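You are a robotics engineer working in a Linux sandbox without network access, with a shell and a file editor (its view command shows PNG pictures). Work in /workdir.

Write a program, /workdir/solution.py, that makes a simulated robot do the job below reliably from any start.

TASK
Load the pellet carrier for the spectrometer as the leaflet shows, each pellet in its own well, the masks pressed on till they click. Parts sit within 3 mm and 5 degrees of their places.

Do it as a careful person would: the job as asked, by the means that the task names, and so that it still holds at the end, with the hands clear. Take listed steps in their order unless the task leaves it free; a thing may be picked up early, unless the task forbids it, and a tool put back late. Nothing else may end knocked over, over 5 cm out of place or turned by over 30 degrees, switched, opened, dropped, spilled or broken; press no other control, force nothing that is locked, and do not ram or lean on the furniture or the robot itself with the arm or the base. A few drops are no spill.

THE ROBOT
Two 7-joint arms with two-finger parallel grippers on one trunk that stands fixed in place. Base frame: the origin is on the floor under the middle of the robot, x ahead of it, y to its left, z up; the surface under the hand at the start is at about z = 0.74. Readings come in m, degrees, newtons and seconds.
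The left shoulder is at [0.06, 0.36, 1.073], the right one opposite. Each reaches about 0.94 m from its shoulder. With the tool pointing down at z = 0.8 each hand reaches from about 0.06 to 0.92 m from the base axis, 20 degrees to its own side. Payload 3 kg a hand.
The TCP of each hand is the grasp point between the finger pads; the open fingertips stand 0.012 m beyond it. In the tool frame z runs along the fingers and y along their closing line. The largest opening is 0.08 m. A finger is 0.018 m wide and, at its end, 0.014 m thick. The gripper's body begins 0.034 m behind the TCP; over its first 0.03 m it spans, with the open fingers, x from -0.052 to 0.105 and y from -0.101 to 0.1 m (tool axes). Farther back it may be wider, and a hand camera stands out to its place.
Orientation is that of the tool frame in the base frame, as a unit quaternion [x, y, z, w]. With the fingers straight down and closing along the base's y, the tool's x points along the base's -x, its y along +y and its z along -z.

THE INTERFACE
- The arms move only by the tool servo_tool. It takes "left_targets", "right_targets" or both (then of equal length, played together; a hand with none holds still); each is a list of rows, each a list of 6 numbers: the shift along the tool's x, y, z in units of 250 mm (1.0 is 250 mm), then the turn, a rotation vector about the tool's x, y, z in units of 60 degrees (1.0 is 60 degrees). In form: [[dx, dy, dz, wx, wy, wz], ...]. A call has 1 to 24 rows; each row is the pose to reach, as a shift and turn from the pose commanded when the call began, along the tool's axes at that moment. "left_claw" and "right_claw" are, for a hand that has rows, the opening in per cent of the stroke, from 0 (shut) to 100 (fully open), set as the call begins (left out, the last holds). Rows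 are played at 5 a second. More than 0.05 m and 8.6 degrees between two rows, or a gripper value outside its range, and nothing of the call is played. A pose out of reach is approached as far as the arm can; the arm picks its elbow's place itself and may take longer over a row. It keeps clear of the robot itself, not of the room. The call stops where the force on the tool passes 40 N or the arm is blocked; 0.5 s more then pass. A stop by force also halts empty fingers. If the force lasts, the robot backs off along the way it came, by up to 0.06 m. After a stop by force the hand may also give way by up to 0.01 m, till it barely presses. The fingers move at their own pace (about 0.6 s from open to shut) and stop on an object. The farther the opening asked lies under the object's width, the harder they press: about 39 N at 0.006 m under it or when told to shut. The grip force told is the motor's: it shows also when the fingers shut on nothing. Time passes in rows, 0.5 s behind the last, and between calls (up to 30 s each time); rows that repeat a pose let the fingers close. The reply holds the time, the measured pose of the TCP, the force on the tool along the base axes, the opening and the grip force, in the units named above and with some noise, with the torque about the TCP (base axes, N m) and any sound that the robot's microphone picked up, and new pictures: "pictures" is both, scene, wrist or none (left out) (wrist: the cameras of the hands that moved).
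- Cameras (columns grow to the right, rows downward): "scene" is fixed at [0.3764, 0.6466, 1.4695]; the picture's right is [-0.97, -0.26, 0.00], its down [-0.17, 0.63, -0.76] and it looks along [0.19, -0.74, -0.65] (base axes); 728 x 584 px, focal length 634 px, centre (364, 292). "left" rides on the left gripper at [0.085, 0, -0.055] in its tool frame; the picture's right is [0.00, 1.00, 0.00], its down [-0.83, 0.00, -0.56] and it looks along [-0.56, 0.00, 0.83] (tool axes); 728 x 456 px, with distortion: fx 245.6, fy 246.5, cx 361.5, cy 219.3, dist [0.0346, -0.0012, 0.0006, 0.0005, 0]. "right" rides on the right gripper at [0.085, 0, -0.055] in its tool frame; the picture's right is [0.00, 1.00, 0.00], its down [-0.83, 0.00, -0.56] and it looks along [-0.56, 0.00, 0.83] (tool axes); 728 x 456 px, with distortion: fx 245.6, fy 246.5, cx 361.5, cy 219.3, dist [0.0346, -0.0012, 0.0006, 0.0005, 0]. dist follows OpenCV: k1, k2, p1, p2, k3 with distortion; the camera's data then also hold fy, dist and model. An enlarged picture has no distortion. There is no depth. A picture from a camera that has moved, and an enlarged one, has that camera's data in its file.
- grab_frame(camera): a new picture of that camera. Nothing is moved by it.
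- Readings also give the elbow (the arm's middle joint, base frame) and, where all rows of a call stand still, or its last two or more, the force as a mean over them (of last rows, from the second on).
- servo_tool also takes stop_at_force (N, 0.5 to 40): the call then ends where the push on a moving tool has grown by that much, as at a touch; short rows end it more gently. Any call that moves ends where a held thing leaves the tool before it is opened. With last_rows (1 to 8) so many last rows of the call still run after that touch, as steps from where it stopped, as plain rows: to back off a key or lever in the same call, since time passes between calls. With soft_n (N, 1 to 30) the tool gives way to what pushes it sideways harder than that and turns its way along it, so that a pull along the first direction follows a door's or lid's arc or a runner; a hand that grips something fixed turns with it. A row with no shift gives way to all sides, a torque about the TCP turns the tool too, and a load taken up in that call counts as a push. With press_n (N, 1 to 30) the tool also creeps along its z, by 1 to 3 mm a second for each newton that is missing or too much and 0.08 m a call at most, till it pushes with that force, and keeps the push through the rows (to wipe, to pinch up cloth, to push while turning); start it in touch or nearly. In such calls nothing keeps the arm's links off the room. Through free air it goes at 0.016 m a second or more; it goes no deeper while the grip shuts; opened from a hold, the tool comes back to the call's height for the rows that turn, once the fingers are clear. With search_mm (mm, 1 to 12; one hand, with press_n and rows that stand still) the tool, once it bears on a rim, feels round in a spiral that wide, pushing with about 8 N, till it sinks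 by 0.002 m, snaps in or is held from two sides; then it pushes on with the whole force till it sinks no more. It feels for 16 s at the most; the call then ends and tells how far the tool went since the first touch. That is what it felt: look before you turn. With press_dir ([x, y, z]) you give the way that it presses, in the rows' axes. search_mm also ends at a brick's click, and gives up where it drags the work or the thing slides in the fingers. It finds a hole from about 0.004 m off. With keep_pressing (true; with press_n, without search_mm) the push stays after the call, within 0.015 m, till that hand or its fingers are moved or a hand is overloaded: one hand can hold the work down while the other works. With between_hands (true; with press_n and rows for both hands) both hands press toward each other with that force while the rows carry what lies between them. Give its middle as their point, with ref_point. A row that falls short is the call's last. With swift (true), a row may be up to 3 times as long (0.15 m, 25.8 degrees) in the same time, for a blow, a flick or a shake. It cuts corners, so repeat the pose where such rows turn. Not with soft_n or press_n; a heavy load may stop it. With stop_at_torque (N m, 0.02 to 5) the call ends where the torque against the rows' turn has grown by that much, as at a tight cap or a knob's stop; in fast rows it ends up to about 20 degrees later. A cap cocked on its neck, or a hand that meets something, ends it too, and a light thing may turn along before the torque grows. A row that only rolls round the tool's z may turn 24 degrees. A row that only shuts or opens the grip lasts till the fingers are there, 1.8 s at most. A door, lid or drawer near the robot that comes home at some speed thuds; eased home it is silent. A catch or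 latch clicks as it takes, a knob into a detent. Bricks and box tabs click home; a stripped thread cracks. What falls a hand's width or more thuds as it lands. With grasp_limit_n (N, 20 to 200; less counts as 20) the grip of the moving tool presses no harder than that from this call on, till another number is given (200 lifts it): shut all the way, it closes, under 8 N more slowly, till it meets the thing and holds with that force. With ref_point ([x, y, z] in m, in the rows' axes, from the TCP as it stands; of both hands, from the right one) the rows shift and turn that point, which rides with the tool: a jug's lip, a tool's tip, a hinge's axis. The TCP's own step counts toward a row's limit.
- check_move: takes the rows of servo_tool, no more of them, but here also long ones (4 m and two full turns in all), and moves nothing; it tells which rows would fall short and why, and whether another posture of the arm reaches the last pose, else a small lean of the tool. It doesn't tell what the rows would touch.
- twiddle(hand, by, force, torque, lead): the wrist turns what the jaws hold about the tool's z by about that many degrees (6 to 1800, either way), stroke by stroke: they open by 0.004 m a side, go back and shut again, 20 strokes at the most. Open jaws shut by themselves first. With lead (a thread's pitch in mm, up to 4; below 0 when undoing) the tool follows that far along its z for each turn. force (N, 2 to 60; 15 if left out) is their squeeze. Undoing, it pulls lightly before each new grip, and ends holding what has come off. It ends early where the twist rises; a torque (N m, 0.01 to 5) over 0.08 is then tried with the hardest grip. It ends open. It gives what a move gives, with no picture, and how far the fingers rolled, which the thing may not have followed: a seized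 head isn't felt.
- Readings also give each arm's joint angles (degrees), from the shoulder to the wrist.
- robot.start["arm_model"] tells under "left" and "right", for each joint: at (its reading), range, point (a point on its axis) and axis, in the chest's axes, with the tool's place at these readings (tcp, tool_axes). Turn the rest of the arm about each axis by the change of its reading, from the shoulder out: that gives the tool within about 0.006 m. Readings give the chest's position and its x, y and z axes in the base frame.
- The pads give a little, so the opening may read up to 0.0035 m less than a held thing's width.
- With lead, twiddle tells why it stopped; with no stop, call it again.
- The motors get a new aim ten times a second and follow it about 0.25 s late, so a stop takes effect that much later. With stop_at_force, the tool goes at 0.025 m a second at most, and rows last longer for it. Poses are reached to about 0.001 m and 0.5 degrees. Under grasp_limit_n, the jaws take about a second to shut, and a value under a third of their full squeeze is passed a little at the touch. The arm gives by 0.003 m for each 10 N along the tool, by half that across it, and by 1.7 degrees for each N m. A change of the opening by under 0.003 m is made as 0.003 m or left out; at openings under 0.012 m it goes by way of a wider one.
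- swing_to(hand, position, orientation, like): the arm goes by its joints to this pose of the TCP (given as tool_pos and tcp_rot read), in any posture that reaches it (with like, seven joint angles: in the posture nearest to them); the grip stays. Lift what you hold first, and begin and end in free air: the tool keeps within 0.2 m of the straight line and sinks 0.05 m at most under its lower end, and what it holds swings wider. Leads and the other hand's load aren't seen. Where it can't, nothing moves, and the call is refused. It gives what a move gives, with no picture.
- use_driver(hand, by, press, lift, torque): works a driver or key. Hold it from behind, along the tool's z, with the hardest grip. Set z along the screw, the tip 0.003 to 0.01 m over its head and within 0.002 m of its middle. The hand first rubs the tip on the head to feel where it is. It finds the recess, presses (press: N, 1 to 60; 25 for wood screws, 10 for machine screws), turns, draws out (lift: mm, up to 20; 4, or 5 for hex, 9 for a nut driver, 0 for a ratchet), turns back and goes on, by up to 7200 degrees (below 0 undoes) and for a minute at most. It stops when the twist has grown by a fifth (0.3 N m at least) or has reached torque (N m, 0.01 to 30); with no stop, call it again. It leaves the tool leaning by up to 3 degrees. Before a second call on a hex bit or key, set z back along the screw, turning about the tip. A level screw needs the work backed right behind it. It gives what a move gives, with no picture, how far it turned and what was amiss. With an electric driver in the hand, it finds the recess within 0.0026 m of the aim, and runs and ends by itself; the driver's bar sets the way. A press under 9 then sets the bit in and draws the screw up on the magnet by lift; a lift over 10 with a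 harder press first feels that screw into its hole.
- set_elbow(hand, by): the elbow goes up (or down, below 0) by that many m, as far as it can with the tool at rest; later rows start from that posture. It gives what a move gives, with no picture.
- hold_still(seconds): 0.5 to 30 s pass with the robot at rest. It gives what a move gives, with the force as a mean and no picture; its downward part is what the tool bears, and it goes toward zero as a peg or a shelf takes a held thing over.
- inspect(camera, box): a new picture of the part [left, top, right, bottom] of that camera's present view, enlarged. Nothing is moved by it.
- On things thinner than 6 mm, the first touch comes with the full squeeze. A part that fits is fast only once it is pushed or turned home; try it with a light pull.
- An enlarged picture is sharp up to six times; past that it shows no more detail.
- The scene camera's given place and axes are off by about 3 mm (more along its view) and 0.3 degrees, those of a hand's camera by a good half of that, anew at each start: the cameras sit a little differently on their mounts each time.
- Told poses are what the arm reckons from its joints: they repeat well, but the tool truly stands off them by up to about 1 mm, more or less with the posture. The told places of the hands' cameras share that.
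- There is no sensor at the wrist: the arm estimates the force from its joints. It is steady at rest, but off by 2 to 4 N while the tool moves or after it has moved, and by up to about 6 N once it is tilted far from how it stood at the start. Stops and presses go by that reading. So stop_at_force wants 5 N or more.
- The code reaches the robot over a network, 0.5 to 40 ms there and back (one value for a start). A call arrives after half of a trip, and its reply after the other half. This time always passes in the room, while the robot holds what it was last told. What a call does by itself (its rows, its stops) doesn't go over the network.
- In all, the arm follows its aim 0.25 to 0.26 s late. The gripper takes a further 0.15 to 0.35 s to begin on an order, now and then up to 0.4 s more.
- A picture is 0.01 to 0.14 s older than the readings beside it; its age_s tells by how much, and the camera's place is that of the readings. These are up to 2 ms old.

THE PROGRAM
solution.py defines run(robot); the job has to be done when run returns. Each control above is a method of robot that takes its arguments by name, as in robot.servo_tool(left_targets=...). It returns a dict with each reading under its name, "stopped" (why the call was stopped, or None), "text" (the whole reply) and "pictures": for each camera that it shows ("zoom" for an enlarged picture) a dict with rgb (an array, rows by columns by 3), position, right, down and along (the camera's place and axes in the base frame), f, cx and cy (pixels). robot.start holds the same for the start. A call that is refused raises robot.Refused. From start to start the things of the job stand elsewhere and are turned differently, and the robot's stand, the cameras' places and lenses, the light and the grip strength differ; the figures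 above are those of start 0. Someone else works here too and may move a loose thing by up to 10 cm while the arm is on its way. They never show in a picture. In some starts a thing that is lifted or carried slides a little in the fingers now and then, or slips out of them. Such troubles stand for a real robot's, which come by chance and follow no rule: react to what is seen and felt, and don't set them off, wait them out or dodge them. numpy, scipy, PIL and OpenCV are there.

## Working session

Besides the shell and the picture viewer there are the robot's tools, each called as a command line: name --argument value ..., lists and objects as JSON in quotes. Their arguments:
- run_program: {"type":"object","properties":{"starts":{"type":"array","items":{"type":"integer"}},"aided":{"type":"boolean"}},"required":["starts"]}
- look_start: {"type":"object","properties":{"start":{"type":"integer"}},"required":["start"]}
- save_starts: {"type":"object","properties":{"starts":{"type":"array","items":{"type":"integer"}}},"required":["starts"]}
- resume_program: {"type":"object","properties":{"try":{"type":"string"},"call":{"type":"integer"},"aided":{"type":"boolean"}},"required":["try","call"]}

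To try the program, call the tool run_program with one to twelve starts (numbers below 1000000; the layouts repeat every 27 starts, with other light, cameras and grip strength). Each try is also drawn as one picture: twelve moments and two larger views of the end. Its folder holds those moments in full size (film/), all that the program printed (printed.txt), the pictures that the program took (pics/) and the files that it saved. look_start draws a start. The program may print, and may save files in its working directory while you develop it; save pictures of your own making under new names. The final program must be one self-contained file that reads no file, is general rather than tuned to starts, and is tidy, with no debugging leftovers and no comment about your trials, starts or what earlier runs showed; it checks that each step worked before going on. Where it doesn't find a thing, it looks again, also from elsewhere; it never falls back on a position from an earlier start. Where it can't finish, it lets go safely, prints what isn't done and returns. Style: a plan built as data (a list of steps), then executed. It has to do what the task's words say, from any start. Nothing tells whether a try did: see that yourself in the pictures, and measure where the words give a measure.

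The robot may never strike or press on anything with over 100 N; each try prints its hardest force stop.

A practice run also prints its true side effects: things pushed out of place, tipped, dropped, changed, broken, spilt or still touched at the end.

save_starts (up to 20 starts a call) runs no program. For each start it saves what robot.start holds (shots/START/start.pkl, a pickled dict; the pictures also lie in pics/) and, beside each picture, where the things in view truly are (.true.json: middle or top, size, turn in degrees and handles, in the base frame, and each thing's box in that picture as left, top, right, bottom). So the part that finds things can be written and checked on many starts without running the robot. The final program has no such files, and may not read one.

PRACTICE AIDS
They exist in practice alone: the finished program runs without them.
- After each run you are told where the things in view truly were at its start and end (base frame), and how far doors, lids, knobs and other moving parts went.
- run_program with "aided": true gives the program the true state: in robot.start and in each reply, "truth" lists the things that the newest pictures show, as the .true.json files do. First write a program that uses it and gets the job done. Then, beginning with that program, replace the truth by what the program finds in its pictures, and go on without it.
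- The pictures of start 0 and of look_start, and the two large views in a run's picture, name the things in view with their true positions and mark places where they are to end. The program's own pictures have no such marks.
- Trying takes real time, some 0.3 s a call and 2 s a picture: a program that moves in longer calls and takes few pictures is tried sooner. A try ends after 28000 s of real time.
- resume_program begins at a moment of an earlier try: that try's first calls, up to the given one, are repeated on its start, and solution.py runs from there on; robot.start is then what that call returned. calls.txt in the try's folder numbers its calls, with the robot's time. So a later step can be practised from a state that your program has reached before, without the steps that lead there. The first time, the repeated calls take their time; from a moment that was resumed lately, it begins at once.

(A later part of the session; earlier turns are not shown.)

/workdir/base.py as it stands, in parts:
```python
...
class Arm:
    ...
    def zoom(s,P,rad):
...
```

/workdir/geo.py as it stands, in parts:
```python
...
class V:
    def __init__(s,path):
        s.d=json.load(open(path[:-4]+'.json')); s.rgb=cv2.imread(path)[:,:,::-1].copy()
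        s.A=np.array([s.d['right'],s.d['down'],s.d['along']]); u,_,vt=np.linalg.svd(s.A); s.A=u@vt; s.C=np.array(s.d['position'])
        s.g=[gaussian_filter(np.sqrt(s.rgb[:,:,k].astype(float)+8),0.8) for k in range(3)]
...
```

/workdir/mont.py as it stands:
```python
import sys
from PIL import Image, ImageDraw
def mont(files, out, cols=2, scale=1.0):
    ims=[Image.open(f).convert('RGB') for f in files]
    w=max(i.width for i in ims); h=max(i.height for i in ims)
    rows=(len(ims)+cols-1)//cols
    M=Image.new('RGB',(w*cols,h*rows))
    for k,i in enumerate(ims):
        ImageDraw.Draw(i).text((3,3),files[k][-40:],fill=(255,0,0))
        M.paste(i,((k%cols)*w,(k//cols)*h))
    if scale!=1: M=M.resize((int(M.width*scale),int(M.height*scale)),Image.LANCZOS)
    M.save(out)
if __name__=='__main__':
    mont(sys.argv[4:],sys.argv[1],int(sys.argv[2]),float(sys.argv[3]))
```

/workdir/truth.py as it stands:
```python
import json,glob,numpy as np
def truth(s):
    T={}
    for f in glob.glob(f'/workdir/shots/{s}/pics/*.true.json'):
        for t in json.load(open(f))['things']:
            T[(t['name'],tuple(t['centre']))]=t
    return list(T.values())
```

View /workdir/pics/m1.png

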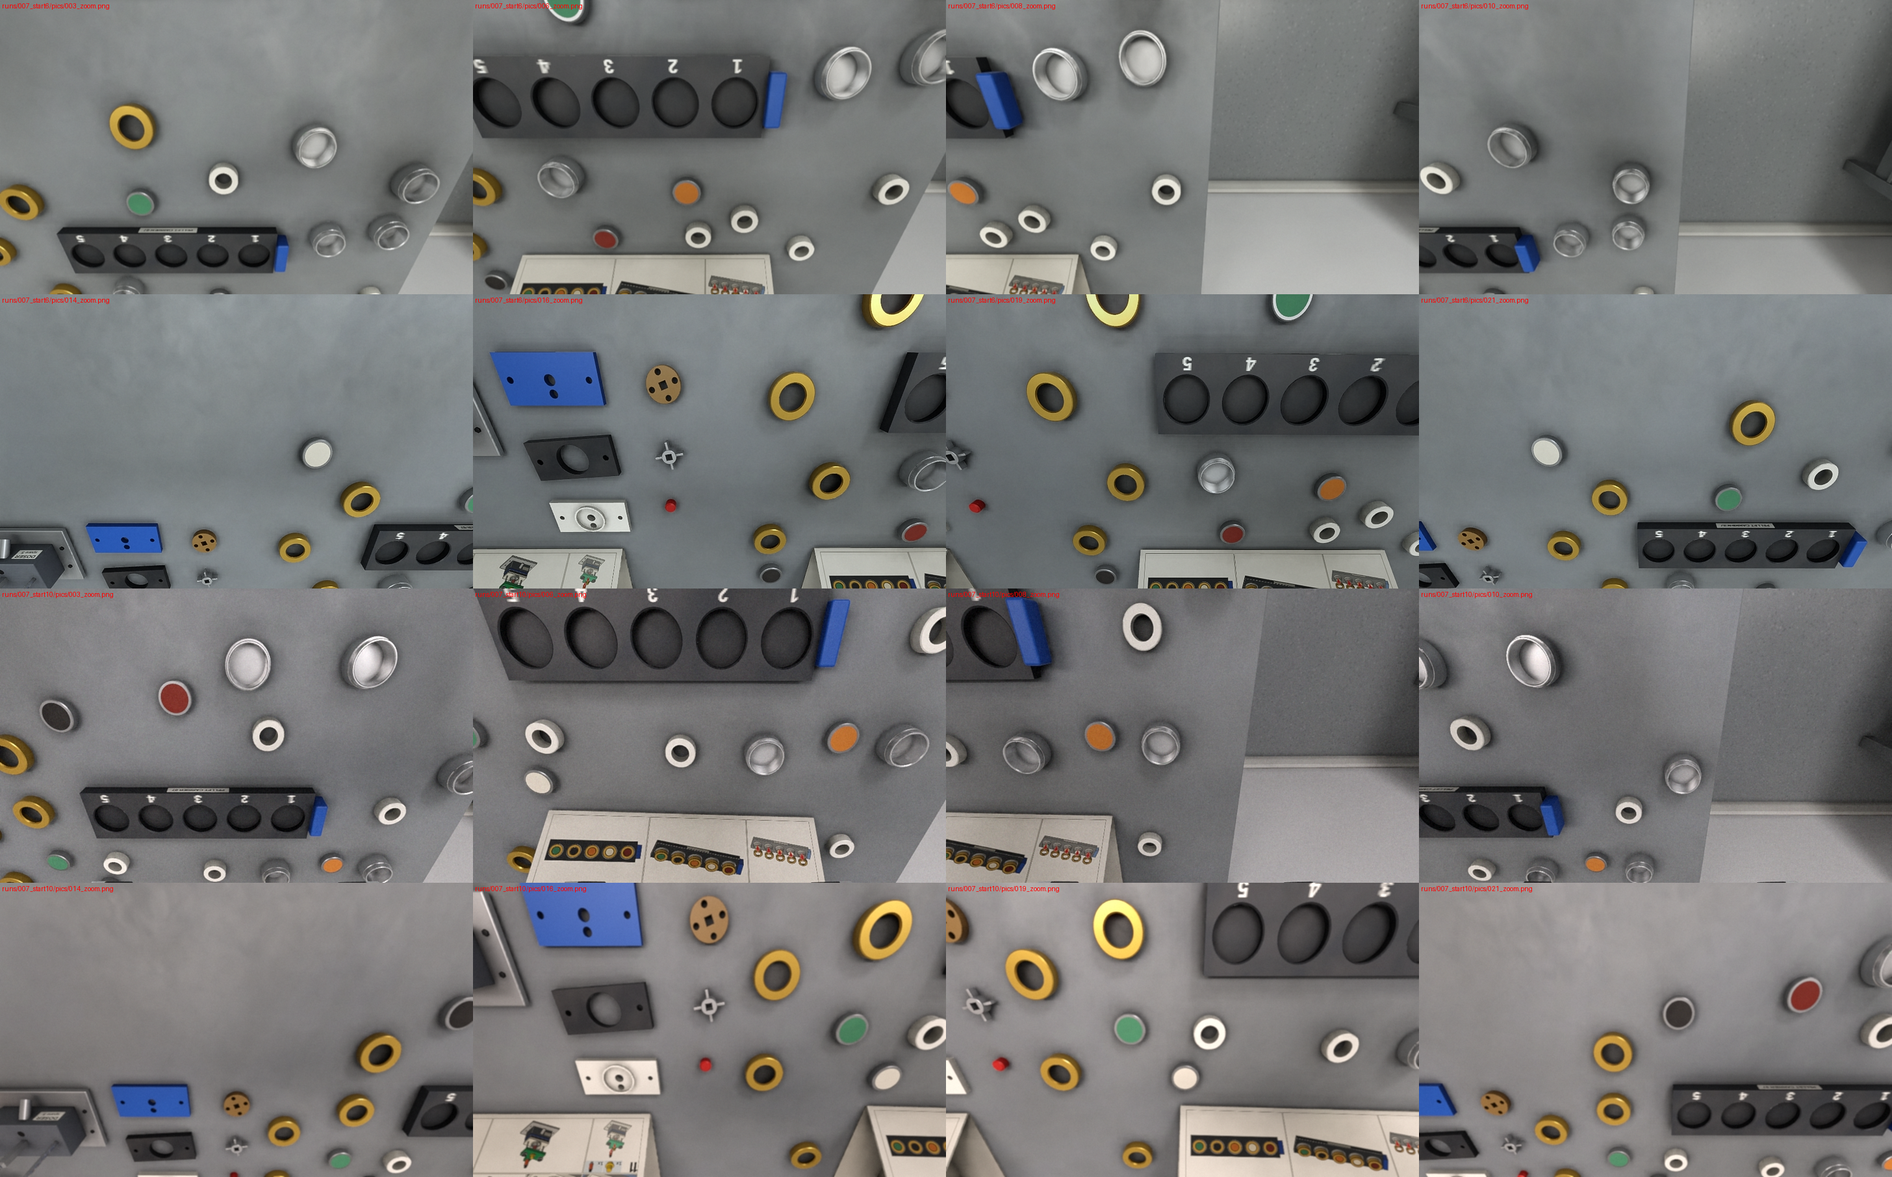

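```bash
mkdir -p /workdir/src; cd /workdir/src; cat > a_head.py <<'E'
"""Load the spectrometer's pellet carrier as its leaflet shows.

Five steel holders go into the wells, a spacer ring into each holder, the five
pellets onto the rings and a mask over each pellet, pressed on till it clicks.
Everything is found with the hand cameras. Lengths are in m and angles in
degrees; heights are counted from the table top.
"""
from dataclasses import dataclass, field
from itertools import product

import cv2
import numpy as np
from scipy.ndimage import maximum_filter
from scipy.optimize import least_squares
from scipy.spatial.transform import Rotation

MM = 0.001
TABLE_Z = 0.74
UP = np.array([0.0, 0.0, 1.0])
norm = np.linalg.norm


def heading(angle):
    """The level unit vector that points this many degrees left of ahead."""
    return np.array([np.cos(np.radians(angle)), np.sin(np.radians(angle)), 0.0])


def bearing(vector):
    return np.degrees(np.arctan2(vector[1], vector[0]))


def at_height(point, height):
    return np.array([point[0], point[1], TABLE_Z + height])


def apart(a, b):
    """The level distance between two points."""
    return float(np.hypot(a[0] - b[0], a[1] - b[1]))


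# ---------------------------------------------------------------- the things

class Shape:
    """A turned part. Its section, edges and top face are (radius, height) in mm."""

    def __init__(self, name, section, edges, face):
        self.name = name
        self.edges = np.array(edges) * MM
        self.face = np.array(face) * MM
        self.radius, self.height = np.max(section, axis=0) * MM
        self.section = np.zeros((400, 400), np.uint8)
        cv2.fillPoly(self.section, [np.round(np.array(section) * 10).astype(np.int32)], 1)
        self.section = cv2.erode(self.section, np.ones((5, 5), np.uint8))

    def contains(self, points):
        """Which of these points, in the part's own frame, lie in its material."""
        radius = np.round(np.hypot(points[..., 0], points[..., 1]) * 1e4).astype(int)
        height = np.round(points[..., 2] * 1e4).astype(int)
        return (height > 0) & (self.section[height.clip(0, 399), radius.clip(0, 399)] > 0)


WELL = Shape(
    "well",
    section=[(0, 0), (38, 0), (38, 21), (27.1, 21), (25.6, 19.5), (25.6, 9), (0, 9)],
    edges=[(27.1, 21), (25.6, 19.5), (25.6, 9)],
    face=(29, 32, 21))
HOLDER = Shape(
    "holder",
    section=[(0, 0), (24.2, 0), (25, 0.8), (25, 21.4), (24.4, 22), (23, 22), (23, 29.4),
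             (22.4, 30), (21.2, 30), (20.5, 29.2), (20.5, 4), (0, 4)],
    edges=[(21.2, 30), (22.4, 30), (20.5, 29.2), (22.9, 29.4), (24.9, 21.4), (23, 22), (25, 0.8)],
    face=(21.4, 22.2, 30))
SPACER = Shape(
    "spacer",
    section=[(11.9, 0), (19, 0), (20, 1), (20, 17), (19, 18), (11.9, 18)],
    edges=[(11.9, 18), (19, 18), (20, 17), (20, 1), (11.9, 0)],
    face=(13.5, 17.5, 18))
PELLET = Shape(
    "pellet",
    section=[(0, 0), (19, 0), (20, 1), (20, 13), (19, 14), (0, 14)],
    edges=[(16.4, 14), (19, 14), (20, 13), (20, 1)],
    face=(2, 13, 14))
MASK = Shape(
    "mask",
    section=[(24, 0), (26, 0), (26, 16), (25, 17), (16.1, 17), (15, 15.8), (15, 14.3),
             (23.3, 14.3), (23.3, 1)],
    edges=[(16.1, 17), (25, 17), (26, 16), (15, 15.8), (15, 14.3), (26, 0)],
    face=(17.5, 23.5, 17))
PARTS = (HOLDER, SPACER, PELLET, MASK)

# The height of each shape's foot in a loaded well.
SEAT = {WELL: 0.0, HOLDER: 9 * MM, SPACER: 13 * MM, PELLET: 31 * MM, MASK: 31 * MM}
WELL_PITCH = 66 * MM
CARRIER_HALF = np.array([168, 43]) * MM
GRIP_END, GRIP_HALF_WIDTH, GRIP_HEIGHT = 192 * MM, 32 * MM, 34 * MM
LEAFLET_WIDTH, LEAFLET_SLANT, LEAFLET_LEAN = 0.42, 0.30, 30.0

E
cat > b_vision.py <<'E'

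# -------------------------------------------------------------------- seeing

@dataclass
class Placed:
    """A shape somewhere: the middle of its foot and its axes."""
    shape: Shape
    foot: np.ndarray
    axes: np.ndarray = field(default_factory=lambda: np.eye(3))
    support: float = 0.0

    def contains(self, points):
        return self.shape.contains((points - self.foot) @ self.axes)

    @property
    def lean(self):
        return float(np.degrees(np.arccos(np.clip(self.axes[2, 2], -1, 1))))


def circles(rings, count):
    """Points on (radius, height) rings, and the tangents there."""
    angle = np.linspace(0, 2 * np.pi, count, endpoint=False)
    cos, sin = np.cos(angle), np.sin(angle)
    points = [np.stack([r * cos, r * sin, np.full(count, z)], axis=1) for r, z in rings]
    return np.concatenate(points), np.tile(np.stack([-sin, cos, 0 * cos], axis=1), (len(rings), 1))


def sample(image, pixels):
    """The image between its pixels; zero outside of it."""
    flat = pixels.reshape(-1, pixels.shape[-2], 2).astype(np.float32)
    values = cv2.remap(image, flat, None, cv2.INTER_LINEAR)
    return values.reshape(pixels.shape[:-1] + image.shape[2:])


def edge_field(rgb, blur):
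    """Edge strength (0 to 1) times the cosine and sine of twice its direction."""
    smooth = cv2.GaussianBlur(np.sqrt(rgb.astype(np.float32) + 8), (0, 0), blur)
    gradient = cv2.Scharr(smooth, -1, 1, 0) / 32 + 1j * cv2.Scharr(smooth, -1, 0, 1) / 32
    doubled = (gradient ** 2).sum(axis=2)
    size = np.sqrt(np.abs(doubled)) + 1e-6
    faint = 3 * np.median(size[rgb.any(axis=2)]) + 0.05 / blur
    doubled *= 1 / (size * (size + faint))
    return np.dstack([doubled.real, doubled.imag]).astype(np.float32)


def colour_name(rgb, table):
    """The name of a colour, judged against the table's grey in the same light."""
    relative = np.float32(rgb / table)
    hue, saturation, value = cv2.cvtColor(relative.reshape(1, 1, 3), cv2.COLOR_RGB2HSV)[0, 0]
    if saturation < 0.3:
        return "white" if value > 1.05 else "black" if value < 0.8 else "grey"
    for limit, name in ((14, "red"), (35, "orange"), (75, "brass"), (185, "green"), (280, "blue")):
        if hue < limit:
            return name
    return "red"


class View:
    """One picture without distortion, with the place of its camera."""

    def __init__(self, picture, mount=np.zeros(6), hand=None):
        self.rgb = np.ascontiguousarray(picture["rgb"])
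        self.focal = picture["f"]
        self.centre = np.array([picture["cx"], picture["cy"]]) - 0.5
        self.told = (np.array(picture["position"]),
                     Rotation.from_matrix([picture[k] for k in ("right", "down", "along")]))
        self.hand = hand
        self.fields = {}
        self.remount(mount)

    def remount(self, mount):
        """Correct the told camera by a shift and a turn along its own axes."""
        position, axes = self.told
        self.origin = position + axes.inv().apply(mount[:3])
        self.axes = (Rotation.from_rotvec(mount[3:]) * axes).as_matrix()

    def project(self, points):
        local = (points - self.origin) @ self.axes.T
        return self.centre + self.focal * local[..., :2] / np.maximum(local[..., 2:], 1e-3)

    def shows(self, points, others=()):
        """Which points are in the picture, with neither a finger nor one of `others` in front."""
        pixels = self.project(points)
        shown = ((pixels > 3) & (pixels < np.array(self.rgb.shape[1::-1]) - 4)).all(axis=-1)
        back = self.origin - points
        back /= norm(back, axis=-1, keepdims=True)
        for thing in others:
            rays = points[:, None] + back[:, None] * np.arange(0.5, 70, 0.7)[:, None] * MM
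            shown &= ~thing.contains(rays).any(axis=1)
        if self.hand is not None:
            shown &= ~self.hand.hides(points, self.origin)
        return shown

    def edges(self, blur):
        if blur not in self.fields:
            self.fields[blur] = edge_field(self.rgb, blur)
        return self.fields[blur]

    def outline(self, part, others=(), count=60):
        """The part's edges that this view can see, in the part's own frame."""
        points, tangents = circles(part.shape.edges, count)
        shown = self.shows(part.foot + points @ part.axes.T, (part, *others))
        return points[shown], tangents[shown]

    def agreement(self, points, tangents, blur):
        """How well the picture has edges that run through these points along these tangents."""
        pixels = self.project(points)
        run = self.project(points + tangents * 0.1 * MM) - pixels
        dx, dy = run[..., 0], run[..., 1]
        seen = sample(self.edges(blur), pixels)
        match = (seen[..., 0] * (dy * dy - dx * dx) - seen[..., 1] * 2 * dx * dy)
        return (match / (dx * dx + dy * dy + 1e-12)).mean(axis=-1)

    def fit(self, guess, shift, turn=(0, 0), others=()):
        """Move a guess, within +-shift along and +-turn about its axes, onto the picture's edges."""
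        points, tangents = self.outline(guess, others)
        if len(points) < 25:
            return Placed(guess.shape, guess.foot, guess.axes)
        pivot = UP * guess.shape.height
        span = np.r_[shift, np.radians(turn)]
        grain = np.r_[[MM] * 3, [MM / guess.shape.radius] * 2]
        pixels_per_mm = self.focal * MM / norm(guess.foot - self.origin)
        coarse = round(float(np.clip(0.45 * pixels_per_mm, 1.0, 2.5)), 1)

        def poses(trials):
            turns = Rotation.from_rotvec(np.c_[trials[:, 3:], np.zeros(len(trials))]).as_matrix()
            axes = guess.axes @ turns
            return guess.foot + (trials[:, :3] + pivot) @ guess.axes.T - axes @ pivot, axes

        def scores(trials, blur, every=1):
            feet, axes = poses(trials)
            turned = axes.transpose(0, 2, 1)
            return self.agreement(feet[:, None] + points[::every] @ turned,
                                  tangents[::every] @ turned, blur)

        random = np.random.default_rng(0)
        count = int(np.clip(3 * np.prod(np.maximum(2 * span / grain, 1)), 200, 20000))
        trials = random.uniform(-span, span, (count, 5))
        kept = trials[np.argsort(-scores(trials, coarse, 3))[:12]]
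        for step, blur, keep in ((0.8, coarse, 12), (0.5, coarse, 8), (0.35, 1.0, 6), (0.25, 1.0, 4),
                                 (0.15, 1.0, 2), (0.1, 1.0, 1), (0.06, 1.0, 1), (0.04, 1.0, 1)):
            nudges = random.normal(size=(len(kept), 240 // len(kept), 5)) * step * grain
            nudges[:, 0] = 0
            trials = np.clip(kept[:, None] + nudges, -span, span)
            rated = scores(trials.reshape(-1, 5), blur).reshape(trials.shape[:2])
            order = np.argsort(-rated.max(axis=1))[:keep]
            kept = trials[order, rated.argmax(axis=1)[order]]
        feet, axes = poses(kept)
        return Placed(guess.shape, feet[0], axes[0], float(rated.max()))

    def ring_colour(self, part, inner, outer, height):
        """The median colour on a flat ring of the part, or None where it is out of sight."""
        points = circles([(r, height) for r in np.linspace(inner, outer, 4)], 24)[0]
        points = part.foot + points @ part.axes.T
        points = points[self.shows(points)]
        if len(points) < 12:
            return None
        return np.median(sample(self.rgb, self.project(points)), axis=0) + 1.0

    def plan_view(self, grid, height):
        """The picture as if seen from straight above, true at this height; black where unseen."""
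        pixels = self.project(grid.points(height))
        image = np.maximum(sample(self.rgb, pixels), 1)
        image[((pixels < 1) | (pixels > np.array(self.rgb.shape[1::-1]) - 2)).any(axis=-1)] = 0
        return image


class Grid:
    """A patch of the table in cells of 1 mm: rows along x, columns along y."""

    def __init__(self, low, high):
        self.low = np.array(low[:2], float)
        self.size = tuple(np.round((np.array(high[:2]) - self.low) / MM).astype(int))

    def points(self, height):
        cells = np.indices(self.size).transpose(1, 2, 0)
        return np.dstack([self.low + cells * MM, np.full(self.size, TABLE_Z + height)])

    def place(self, cell, height=0.0):
        return at_height(self.low + np.array(cell) * MM, height)

    def read(self, image, points):
        return sample(image, (points[..., 1::-1] - self.low[::-1]) / MM)


def plan_edges(view, grid, height):
    """The edge field of a plan view, and where it is valid."""
    image = view.plan_view(grid, height)
    valid = cv2.erode(image[..., 0].clip(0, 1), np.ones((9, 9), np.uint8)) > 0
    if not valid.any():
        return np.zeros(grid.size + (2,), np.float32), valid
    return edge_field(image, 1.0) * valid[..., None], valid


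def ring_map(view, grid, shape, seat=0.0):
    """For each cell, how well the shape's top edges would fit there."""
    edges = plan_edges(view, grid, seat + shape.height)[0]
    radii = shape.edges[shape.edges[:, 1] > shape.height - 2 * MM, 0] / MM
    row, column = np.mgrid[-32:33, -32:33]
    weight = sum(np.exp(-(np.hypot(row, column) - r) ** 2) for r in radii)
    kernel = weight / weight.sum() * np.exp(2j * np.arctan2(row, column))
    return (cv2.filter2D(edges[..., 0], -1, kernel.real) + cv2.filter2D(edges[..., 1], -1, kernel.imag))


def peaks(score, least):
    cells = np.argwhere((score == maximum_filter(score, 25)) & (score > least))
    return sorted(cells, key=lambda cell: -score[tuple(cell)])

E
cat > ../dev.py <<'E'
import json,glob,sys,time,numpy as np,cv2
np.set_printoptions(suppress=True,linewidth=170,precision=4)
import os
src=''.join(open(f).read() for f in sorted(glob.glob('/workdir/src/[a-z]_*.py')))
exec(compile(src,'sol','exec'))
from truth import truth
def pic(f):
    d=json.load(open(f[:-4]+'.json')); d['rgb']=cv2.imread(f)[:,:,::-1].copy(); return d
def draw(v,parts,others=(),scale=1):
    im=cv2.resize(v.rgb,None,fx=scale,fy=scale,interpolation=cv2.INTER_CUBIC)
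    for p in parts:
        pts,_=v.outline(p,others)
        for u in v.project(p.foot+pts@p.axes.T): cv2.circle(im,(int((u[0]+.5)*scale),int((u[1]+.5)*scale)),1,(255,0,255),-1)
    return im
def save(ims,cols,f='pics/m1.png',s=1):
    h=max(i.shape[0] for i in ims); w=max(i.shape[1] for i in ims); rows=(len(ims)+cols-1)//cols
    M=np.zeros((rows*h,cols*w,3),np.uint8)
    for k,i in enumerate(ims): M[k//cols*h:k//cols*h+i.shape[0],k%cols*w:k%cols*w+i.shape[1]]=i if i.ndim==3 else i[...,None]
    if s!=1: M=cv2.resize(M,None,fx=s,fy=s,interpolation=cv2.INTER_AREA)
    cv2.imwrite(f,M[:,:,::-1])
NAME={'steel holder':'holder','spacer ring':'spacer','iron ore pellet':'red','limestone pellet':'white','bauxite pellet':'orange','manganese ore pellet':'black','copper ore pellet':'green'}
E
cd ..; cat > t1.py <<'E'
from dev import *
import pickle
rows=[]
G=Grid((0.28,-0.68),(1.02,0.58))
for s in range(12):
    T=[t for t in truth(s) if t['name'] in NAME]; t0=time.time()
    cy=[t for t in truth(s) if t['name']=='pellet carrier'][0]['centre']
    for k,f in enumerate(sorted(glob.glob(f'runs/007_start{s}/pics/*zoom.png'))):
        v=View(pic(f))
        for sh in PARTS:
            m=ring_map(v,G,sh)
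            for c in peaks(m,0.22):
                p=v.fit(Placed(sh,G.place(c)),(2*MM,2*MM,0))
                col=v.ring_colour(p,*sh.face); tab=v.ring_colour(p,sh.radius+0.012,sh.radius+0.025,sh.height); mid=v.ring_colour(p,0.001,0.008,sh.height)
                if col is None or tab is None or mid is None: continue
                near=[t for t in T if apart(t['centre'],p.foot)<0.008]
                lab=NAME[near[0]['name']] if near else 'none'
                frac=v.shows(p.foot+circles([(sh.radius,sh.height)],40)[0]).mean()
                rows.append(dict(s=s,k=k,sh=sh.name,lab=lab,ring=m[tuple(c)],sup=p.support,col=col,tab=tab,mid=mid,foot=p.foot,frac=frac,rel=p.foot-cy,err=(p.foot-near[0]['centre'])[:2] if near else None))
    print(s,round(time.time()-t0,1),len(rows))
pickle.dump(rows,open('rows.pkl','wb'))
E
python3 t1.py | tail -3
cat > t2.py <<'E'
from dev import *
import pickle,collections
rows=pickle.load(open('rows.pkl','rb'))
g=collections.defaultdict(list)
for r in rows:
    lab=r['lab']
    if lab=='none':
        if abs(r['rel'][0])<0.05 and abs(r['rel'][1])<0.19: lab='carrier'
        elif r['rel'][1]<-0.44: lab='otherkit'
    if r['frac']>0.95: g[(r['sh'],lab)].append(r)
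q=lambda a:np.round(np.percentile(a,[0,5,50,95,100]),2)
for k in sorted(g):
    R=g[k]; hsv=np.array([cv2.cvtColor(np.float32(r['col']/r['tab']).reshape(1,1,3),cv2.COLOR_RGB2HSV)[0,0] for r in R])
    ok=k[0]==k[1] or (k[0]=='pellet' and k[1] in('red','white','orange','black','green')) or k==('mask','none')
    print(k,len(R),'ring',q([r['ring'] for r in R]),'sup',q([r['sup'] for r in R]),*(('\n      hue',q((hsv[:,0]+40)%360-40),'sat',q(hsv[:,1]),'val',q(hsv[:,2]),'mid',q([r['mid'].mean()/r['col'].mean() for r in R])) if ok else ()))
E
python3 t2.py
```

```text
9 44.8 6797
10 49.4 7531
11 41.7 8192
('holder', 'black') 1 ring [0.61 0.61 0.61 0.61 0.61] sup [0.57 0.57 0.57 0.57 0.57]
('holder', 'carrier') 345 ring [0.22 0.23 0.57 0.7  0.72] sup [0.17 0.2  0.47 0.62 0.68]
('holder', 'green') 1 ring [0.69 0.69 0.69 0.69 0.69] sup [0.6 0.6 0.6 0.6 0.6]
('holder', 'holder') 137 ring [0.49 0.57 0.65 0.72 0.75] sup [0.47 0.55 0.63 0.71 0.73] 
      hue [-39.52 -25.29  23.34 276.52 318.36] sat [0.   0.   0.02 0.05 0.06] val [0.99 1.07 1.41 1.76 1.91] mid [0.57 0.6  0.83 1.15 1.51]
('holder', 'none') 1051 ring [0.22 0.23 0.45 0.67 0.77] sup [0.13 0.2  0.41 0.61 0.69]
('holder', 'otherkit') 320 ring [0.22 0.23 0.29 0.68 0.76] sup [0.05 0.17 0.26 0.6  0.69]
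('holder', 'red') 2 ring [0.62 0.62 0.63 0.65 0.65] sup [0.49 0.5  0.54 0.58 0.58]
('holder', 'spacer') 23 ring [0.58 0.63 0.68 0.73 0.73] sup [0.48 0.51 0.59 0.64 0.64]
('holder', 'white') 3 ring [0.63 0.63 0.65 0.69 0.69] sup [0.52 0.53 0.55 0.61 0.62]
('mask', 'black') 28 ring [0.48 0.49 0.59 0.71 0.72] sup [0.44 0.54 0.61 0.71 0.76]
('mask', 'carrier') 268 ring [0.22 0.35 0.6  0.66 0.68] sup [0.17 0.3  0.49 0.58 0.6 ]
('mask', 'green') 26 ring [0.49 0.5  0.6  0.66 0.67] sup [0.42 0.5  0.6  0.64 0.65]
('mask', 'holder') 124 ring [0.29 0.35 0.49 0.71 0.8 ] sup [0.24 0.3  0.46 0.68 0.74]
('mask', 'none') 489 ring [0.22 0.23 0.38 0.87 0.9 ] sup [0.16 0.2  0.37 0.89 0.92] 
      hue [-39.83   0.59  41.43 229.19 318.64] sat [0.   0.01 0.15 0.68 0.7 ] val [0.19 0.2  0.83 1.65 1.91] mid [0.16 0.28 0.87 2.4  4.72]
('mask', 'orange') 25 ring [0.49 0.52 0.61 0.68 0.7 ] sup [0.4  0.44 0.6  0.7  0.72]
('mask', 'otherkit') 232 ring [0.22 0.22 0.26 0.55 0.59] sup [0.13 0.2  0.25 0.53 0.59]
('mask', 'red') 29 ring [0.45 0.49 0.6  0.69 0.7 ] sup [0.35 0.4  0.63 0.7  0.72]
('mask', 'spacer') 139 ring [0.43 0.49 0.59 0.66 0.69] sup [0.4  0.46 0.53 0.6  0.64]
('mask', 'white') 28 ring [0.39 0.48 0.59 0.7  0.71] sup [0.41 0.45 0.61 0.7  0.7 ]
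('pellet', 'black') 33 ring [0.66 0.67 0.71 0.78 0.79] sup [0.7  0.71 0.74 0.81 0.84] 
      hue [16.67 18.99 26.39 31.45 35.74] sat [0.08 0.09 0.14 0.15 0.17] val [0.39 0.4  0.42 0.45 0.46] mid [1.   1.   1.01 1.02 1.03]
('pellet', 'carrier') 494 ring [0.22 0.23 0.48 0.58 0.62] sup [0.17 0.23 0.4  0.55 0.62]
('pellet', 'green') 31 ring [0.54 0.59 0.71 0.81 0.82] sup [0.6  0.65 0.73 0.81 0.84] 
      hue [140.23 140.59 142.21 143.6  143.7 ] sat [0.41 0.41 0.42 0.44 0.46] val [1.   1.01 1.09 1.14 1.15] mid [0.99 0.99 1.   1.   1.01]
('pellet', 'holder') 69 ring [0.25 0.32 0.5  0.6  0.64] sup [0.28 0.32 0.48 0.6  0.67]
('pellet', 'none') 673 ring [0.22 0.23 0.39 0.61 0.75] sup [0.17 0.22 0.39 0.62 0.78]
('pellet', 'orange') 36 ring [0.66 0.67 0.76 0.8  0.81] sup [0.71 0.71 0.77 0.8  0.81] 
      hue [25.87 26.13 27.58 28.21 28.48] sat [0.72 0.73 0.74 0.77 0.77] val [1.51 1.57 1.67 1.8  1.98] mid [0.99 1.   1.   1.01 1.01]
('pellet', 'otherkit') 368 ring [0.22 0.24 0.3  0.6  0.65] sup [0.1  0.22 0.31 0.62 0.67]
('pellet', 'red') 32 ring [0.67 0.69 0.75 0.81 0.84] sup [0.71 0.72 0.77 0.82 0.83] 
      hue [4.6  4.92 6.02 6.87 7.27] sat [0.65 0.65 0.67 0.7  0.7 ] val [0.97 0.97 1.04 1.11 1.15] mid [0.99 1.   1.   1.01 1.01]
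('pellet', 'spacer') 161 ring [0.65 0.66 0.7  0.73 0.75] sup [0.57 0.6  0.67 0.75 0.78]
('pellet', 'white') 35 ring [0.65 0.69 0.79 0.84 0.85] sup [0.7  0.71 0.79 0.84 0.85] 
      hue [30.91 31.97 35.88 39.97 40.94] sat [0.08 0.09 0.11 0.13 0.15] val [1.75 1.77 1.91 2.07 2.08] mid [0.99 0.99 1.   1.   1.  ]
('spacer', 'black') 25 ring [0.56 0.56 0.61 0.64 0.64] sup [0.46 0.48 0.53 0.57 0.6 ]
('spacer', 'carrier') 388 ring [0.22 0.23 0.49 0.55 0.62] sup [0.15 0.2  0.36 0.46 0.56]
('spacer', 'green') 30 ring [0.51 0.52 0.59 0.63 0.64] sup [0.46 0.47 0.5  0.55 0.56]
('spacer', 'holder') 90 ring [0.26 0.3  0.46 0.6  0.64] sup [0.25 0.3  0.39 0.52 0.57]
('spacer', 'none') 622 ring [0.22 0.23 0.43 0.64 0.88] sup [0.14 0.2  0.38 0.6  0.84]
('spacer', 'orange') 29 ring [0.57 0.61 0.64 0.68 0.68] sup [0.48 0.48 0.54 0.63 0.67]
('spacer', 'otherkit') 351 ring [0.22 0.24 0.28 0.58 0.63] sup [0.09 0.17 0.25 0.51 0.57]
('spacer', 'red') 25 ring [0.56 0.58 0.63 0.65 0.65] sup [0.46 0.49 0.54 0.59 0.59]
('spacer', 'spacer') 159 ring [0.77 0.84 0.89 0.91 0.92] sup [0.74 0.78 0.83 0.89 0.92] 
      hue [ -6.37  22.36  31.58  53.6  240.  ] sat [0.01 0.03 0.06 0.09 0.11] val [1.63 1.82 1.99 2.19 2.33] mid [0.12 0.18 0.25 0.42 0.5 ]
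('spacer', 'white') 25 ring [0.59 0.6  0.64 0.68 0.69] sup [0.45 0.46 0.52 0.57 0.58]
```

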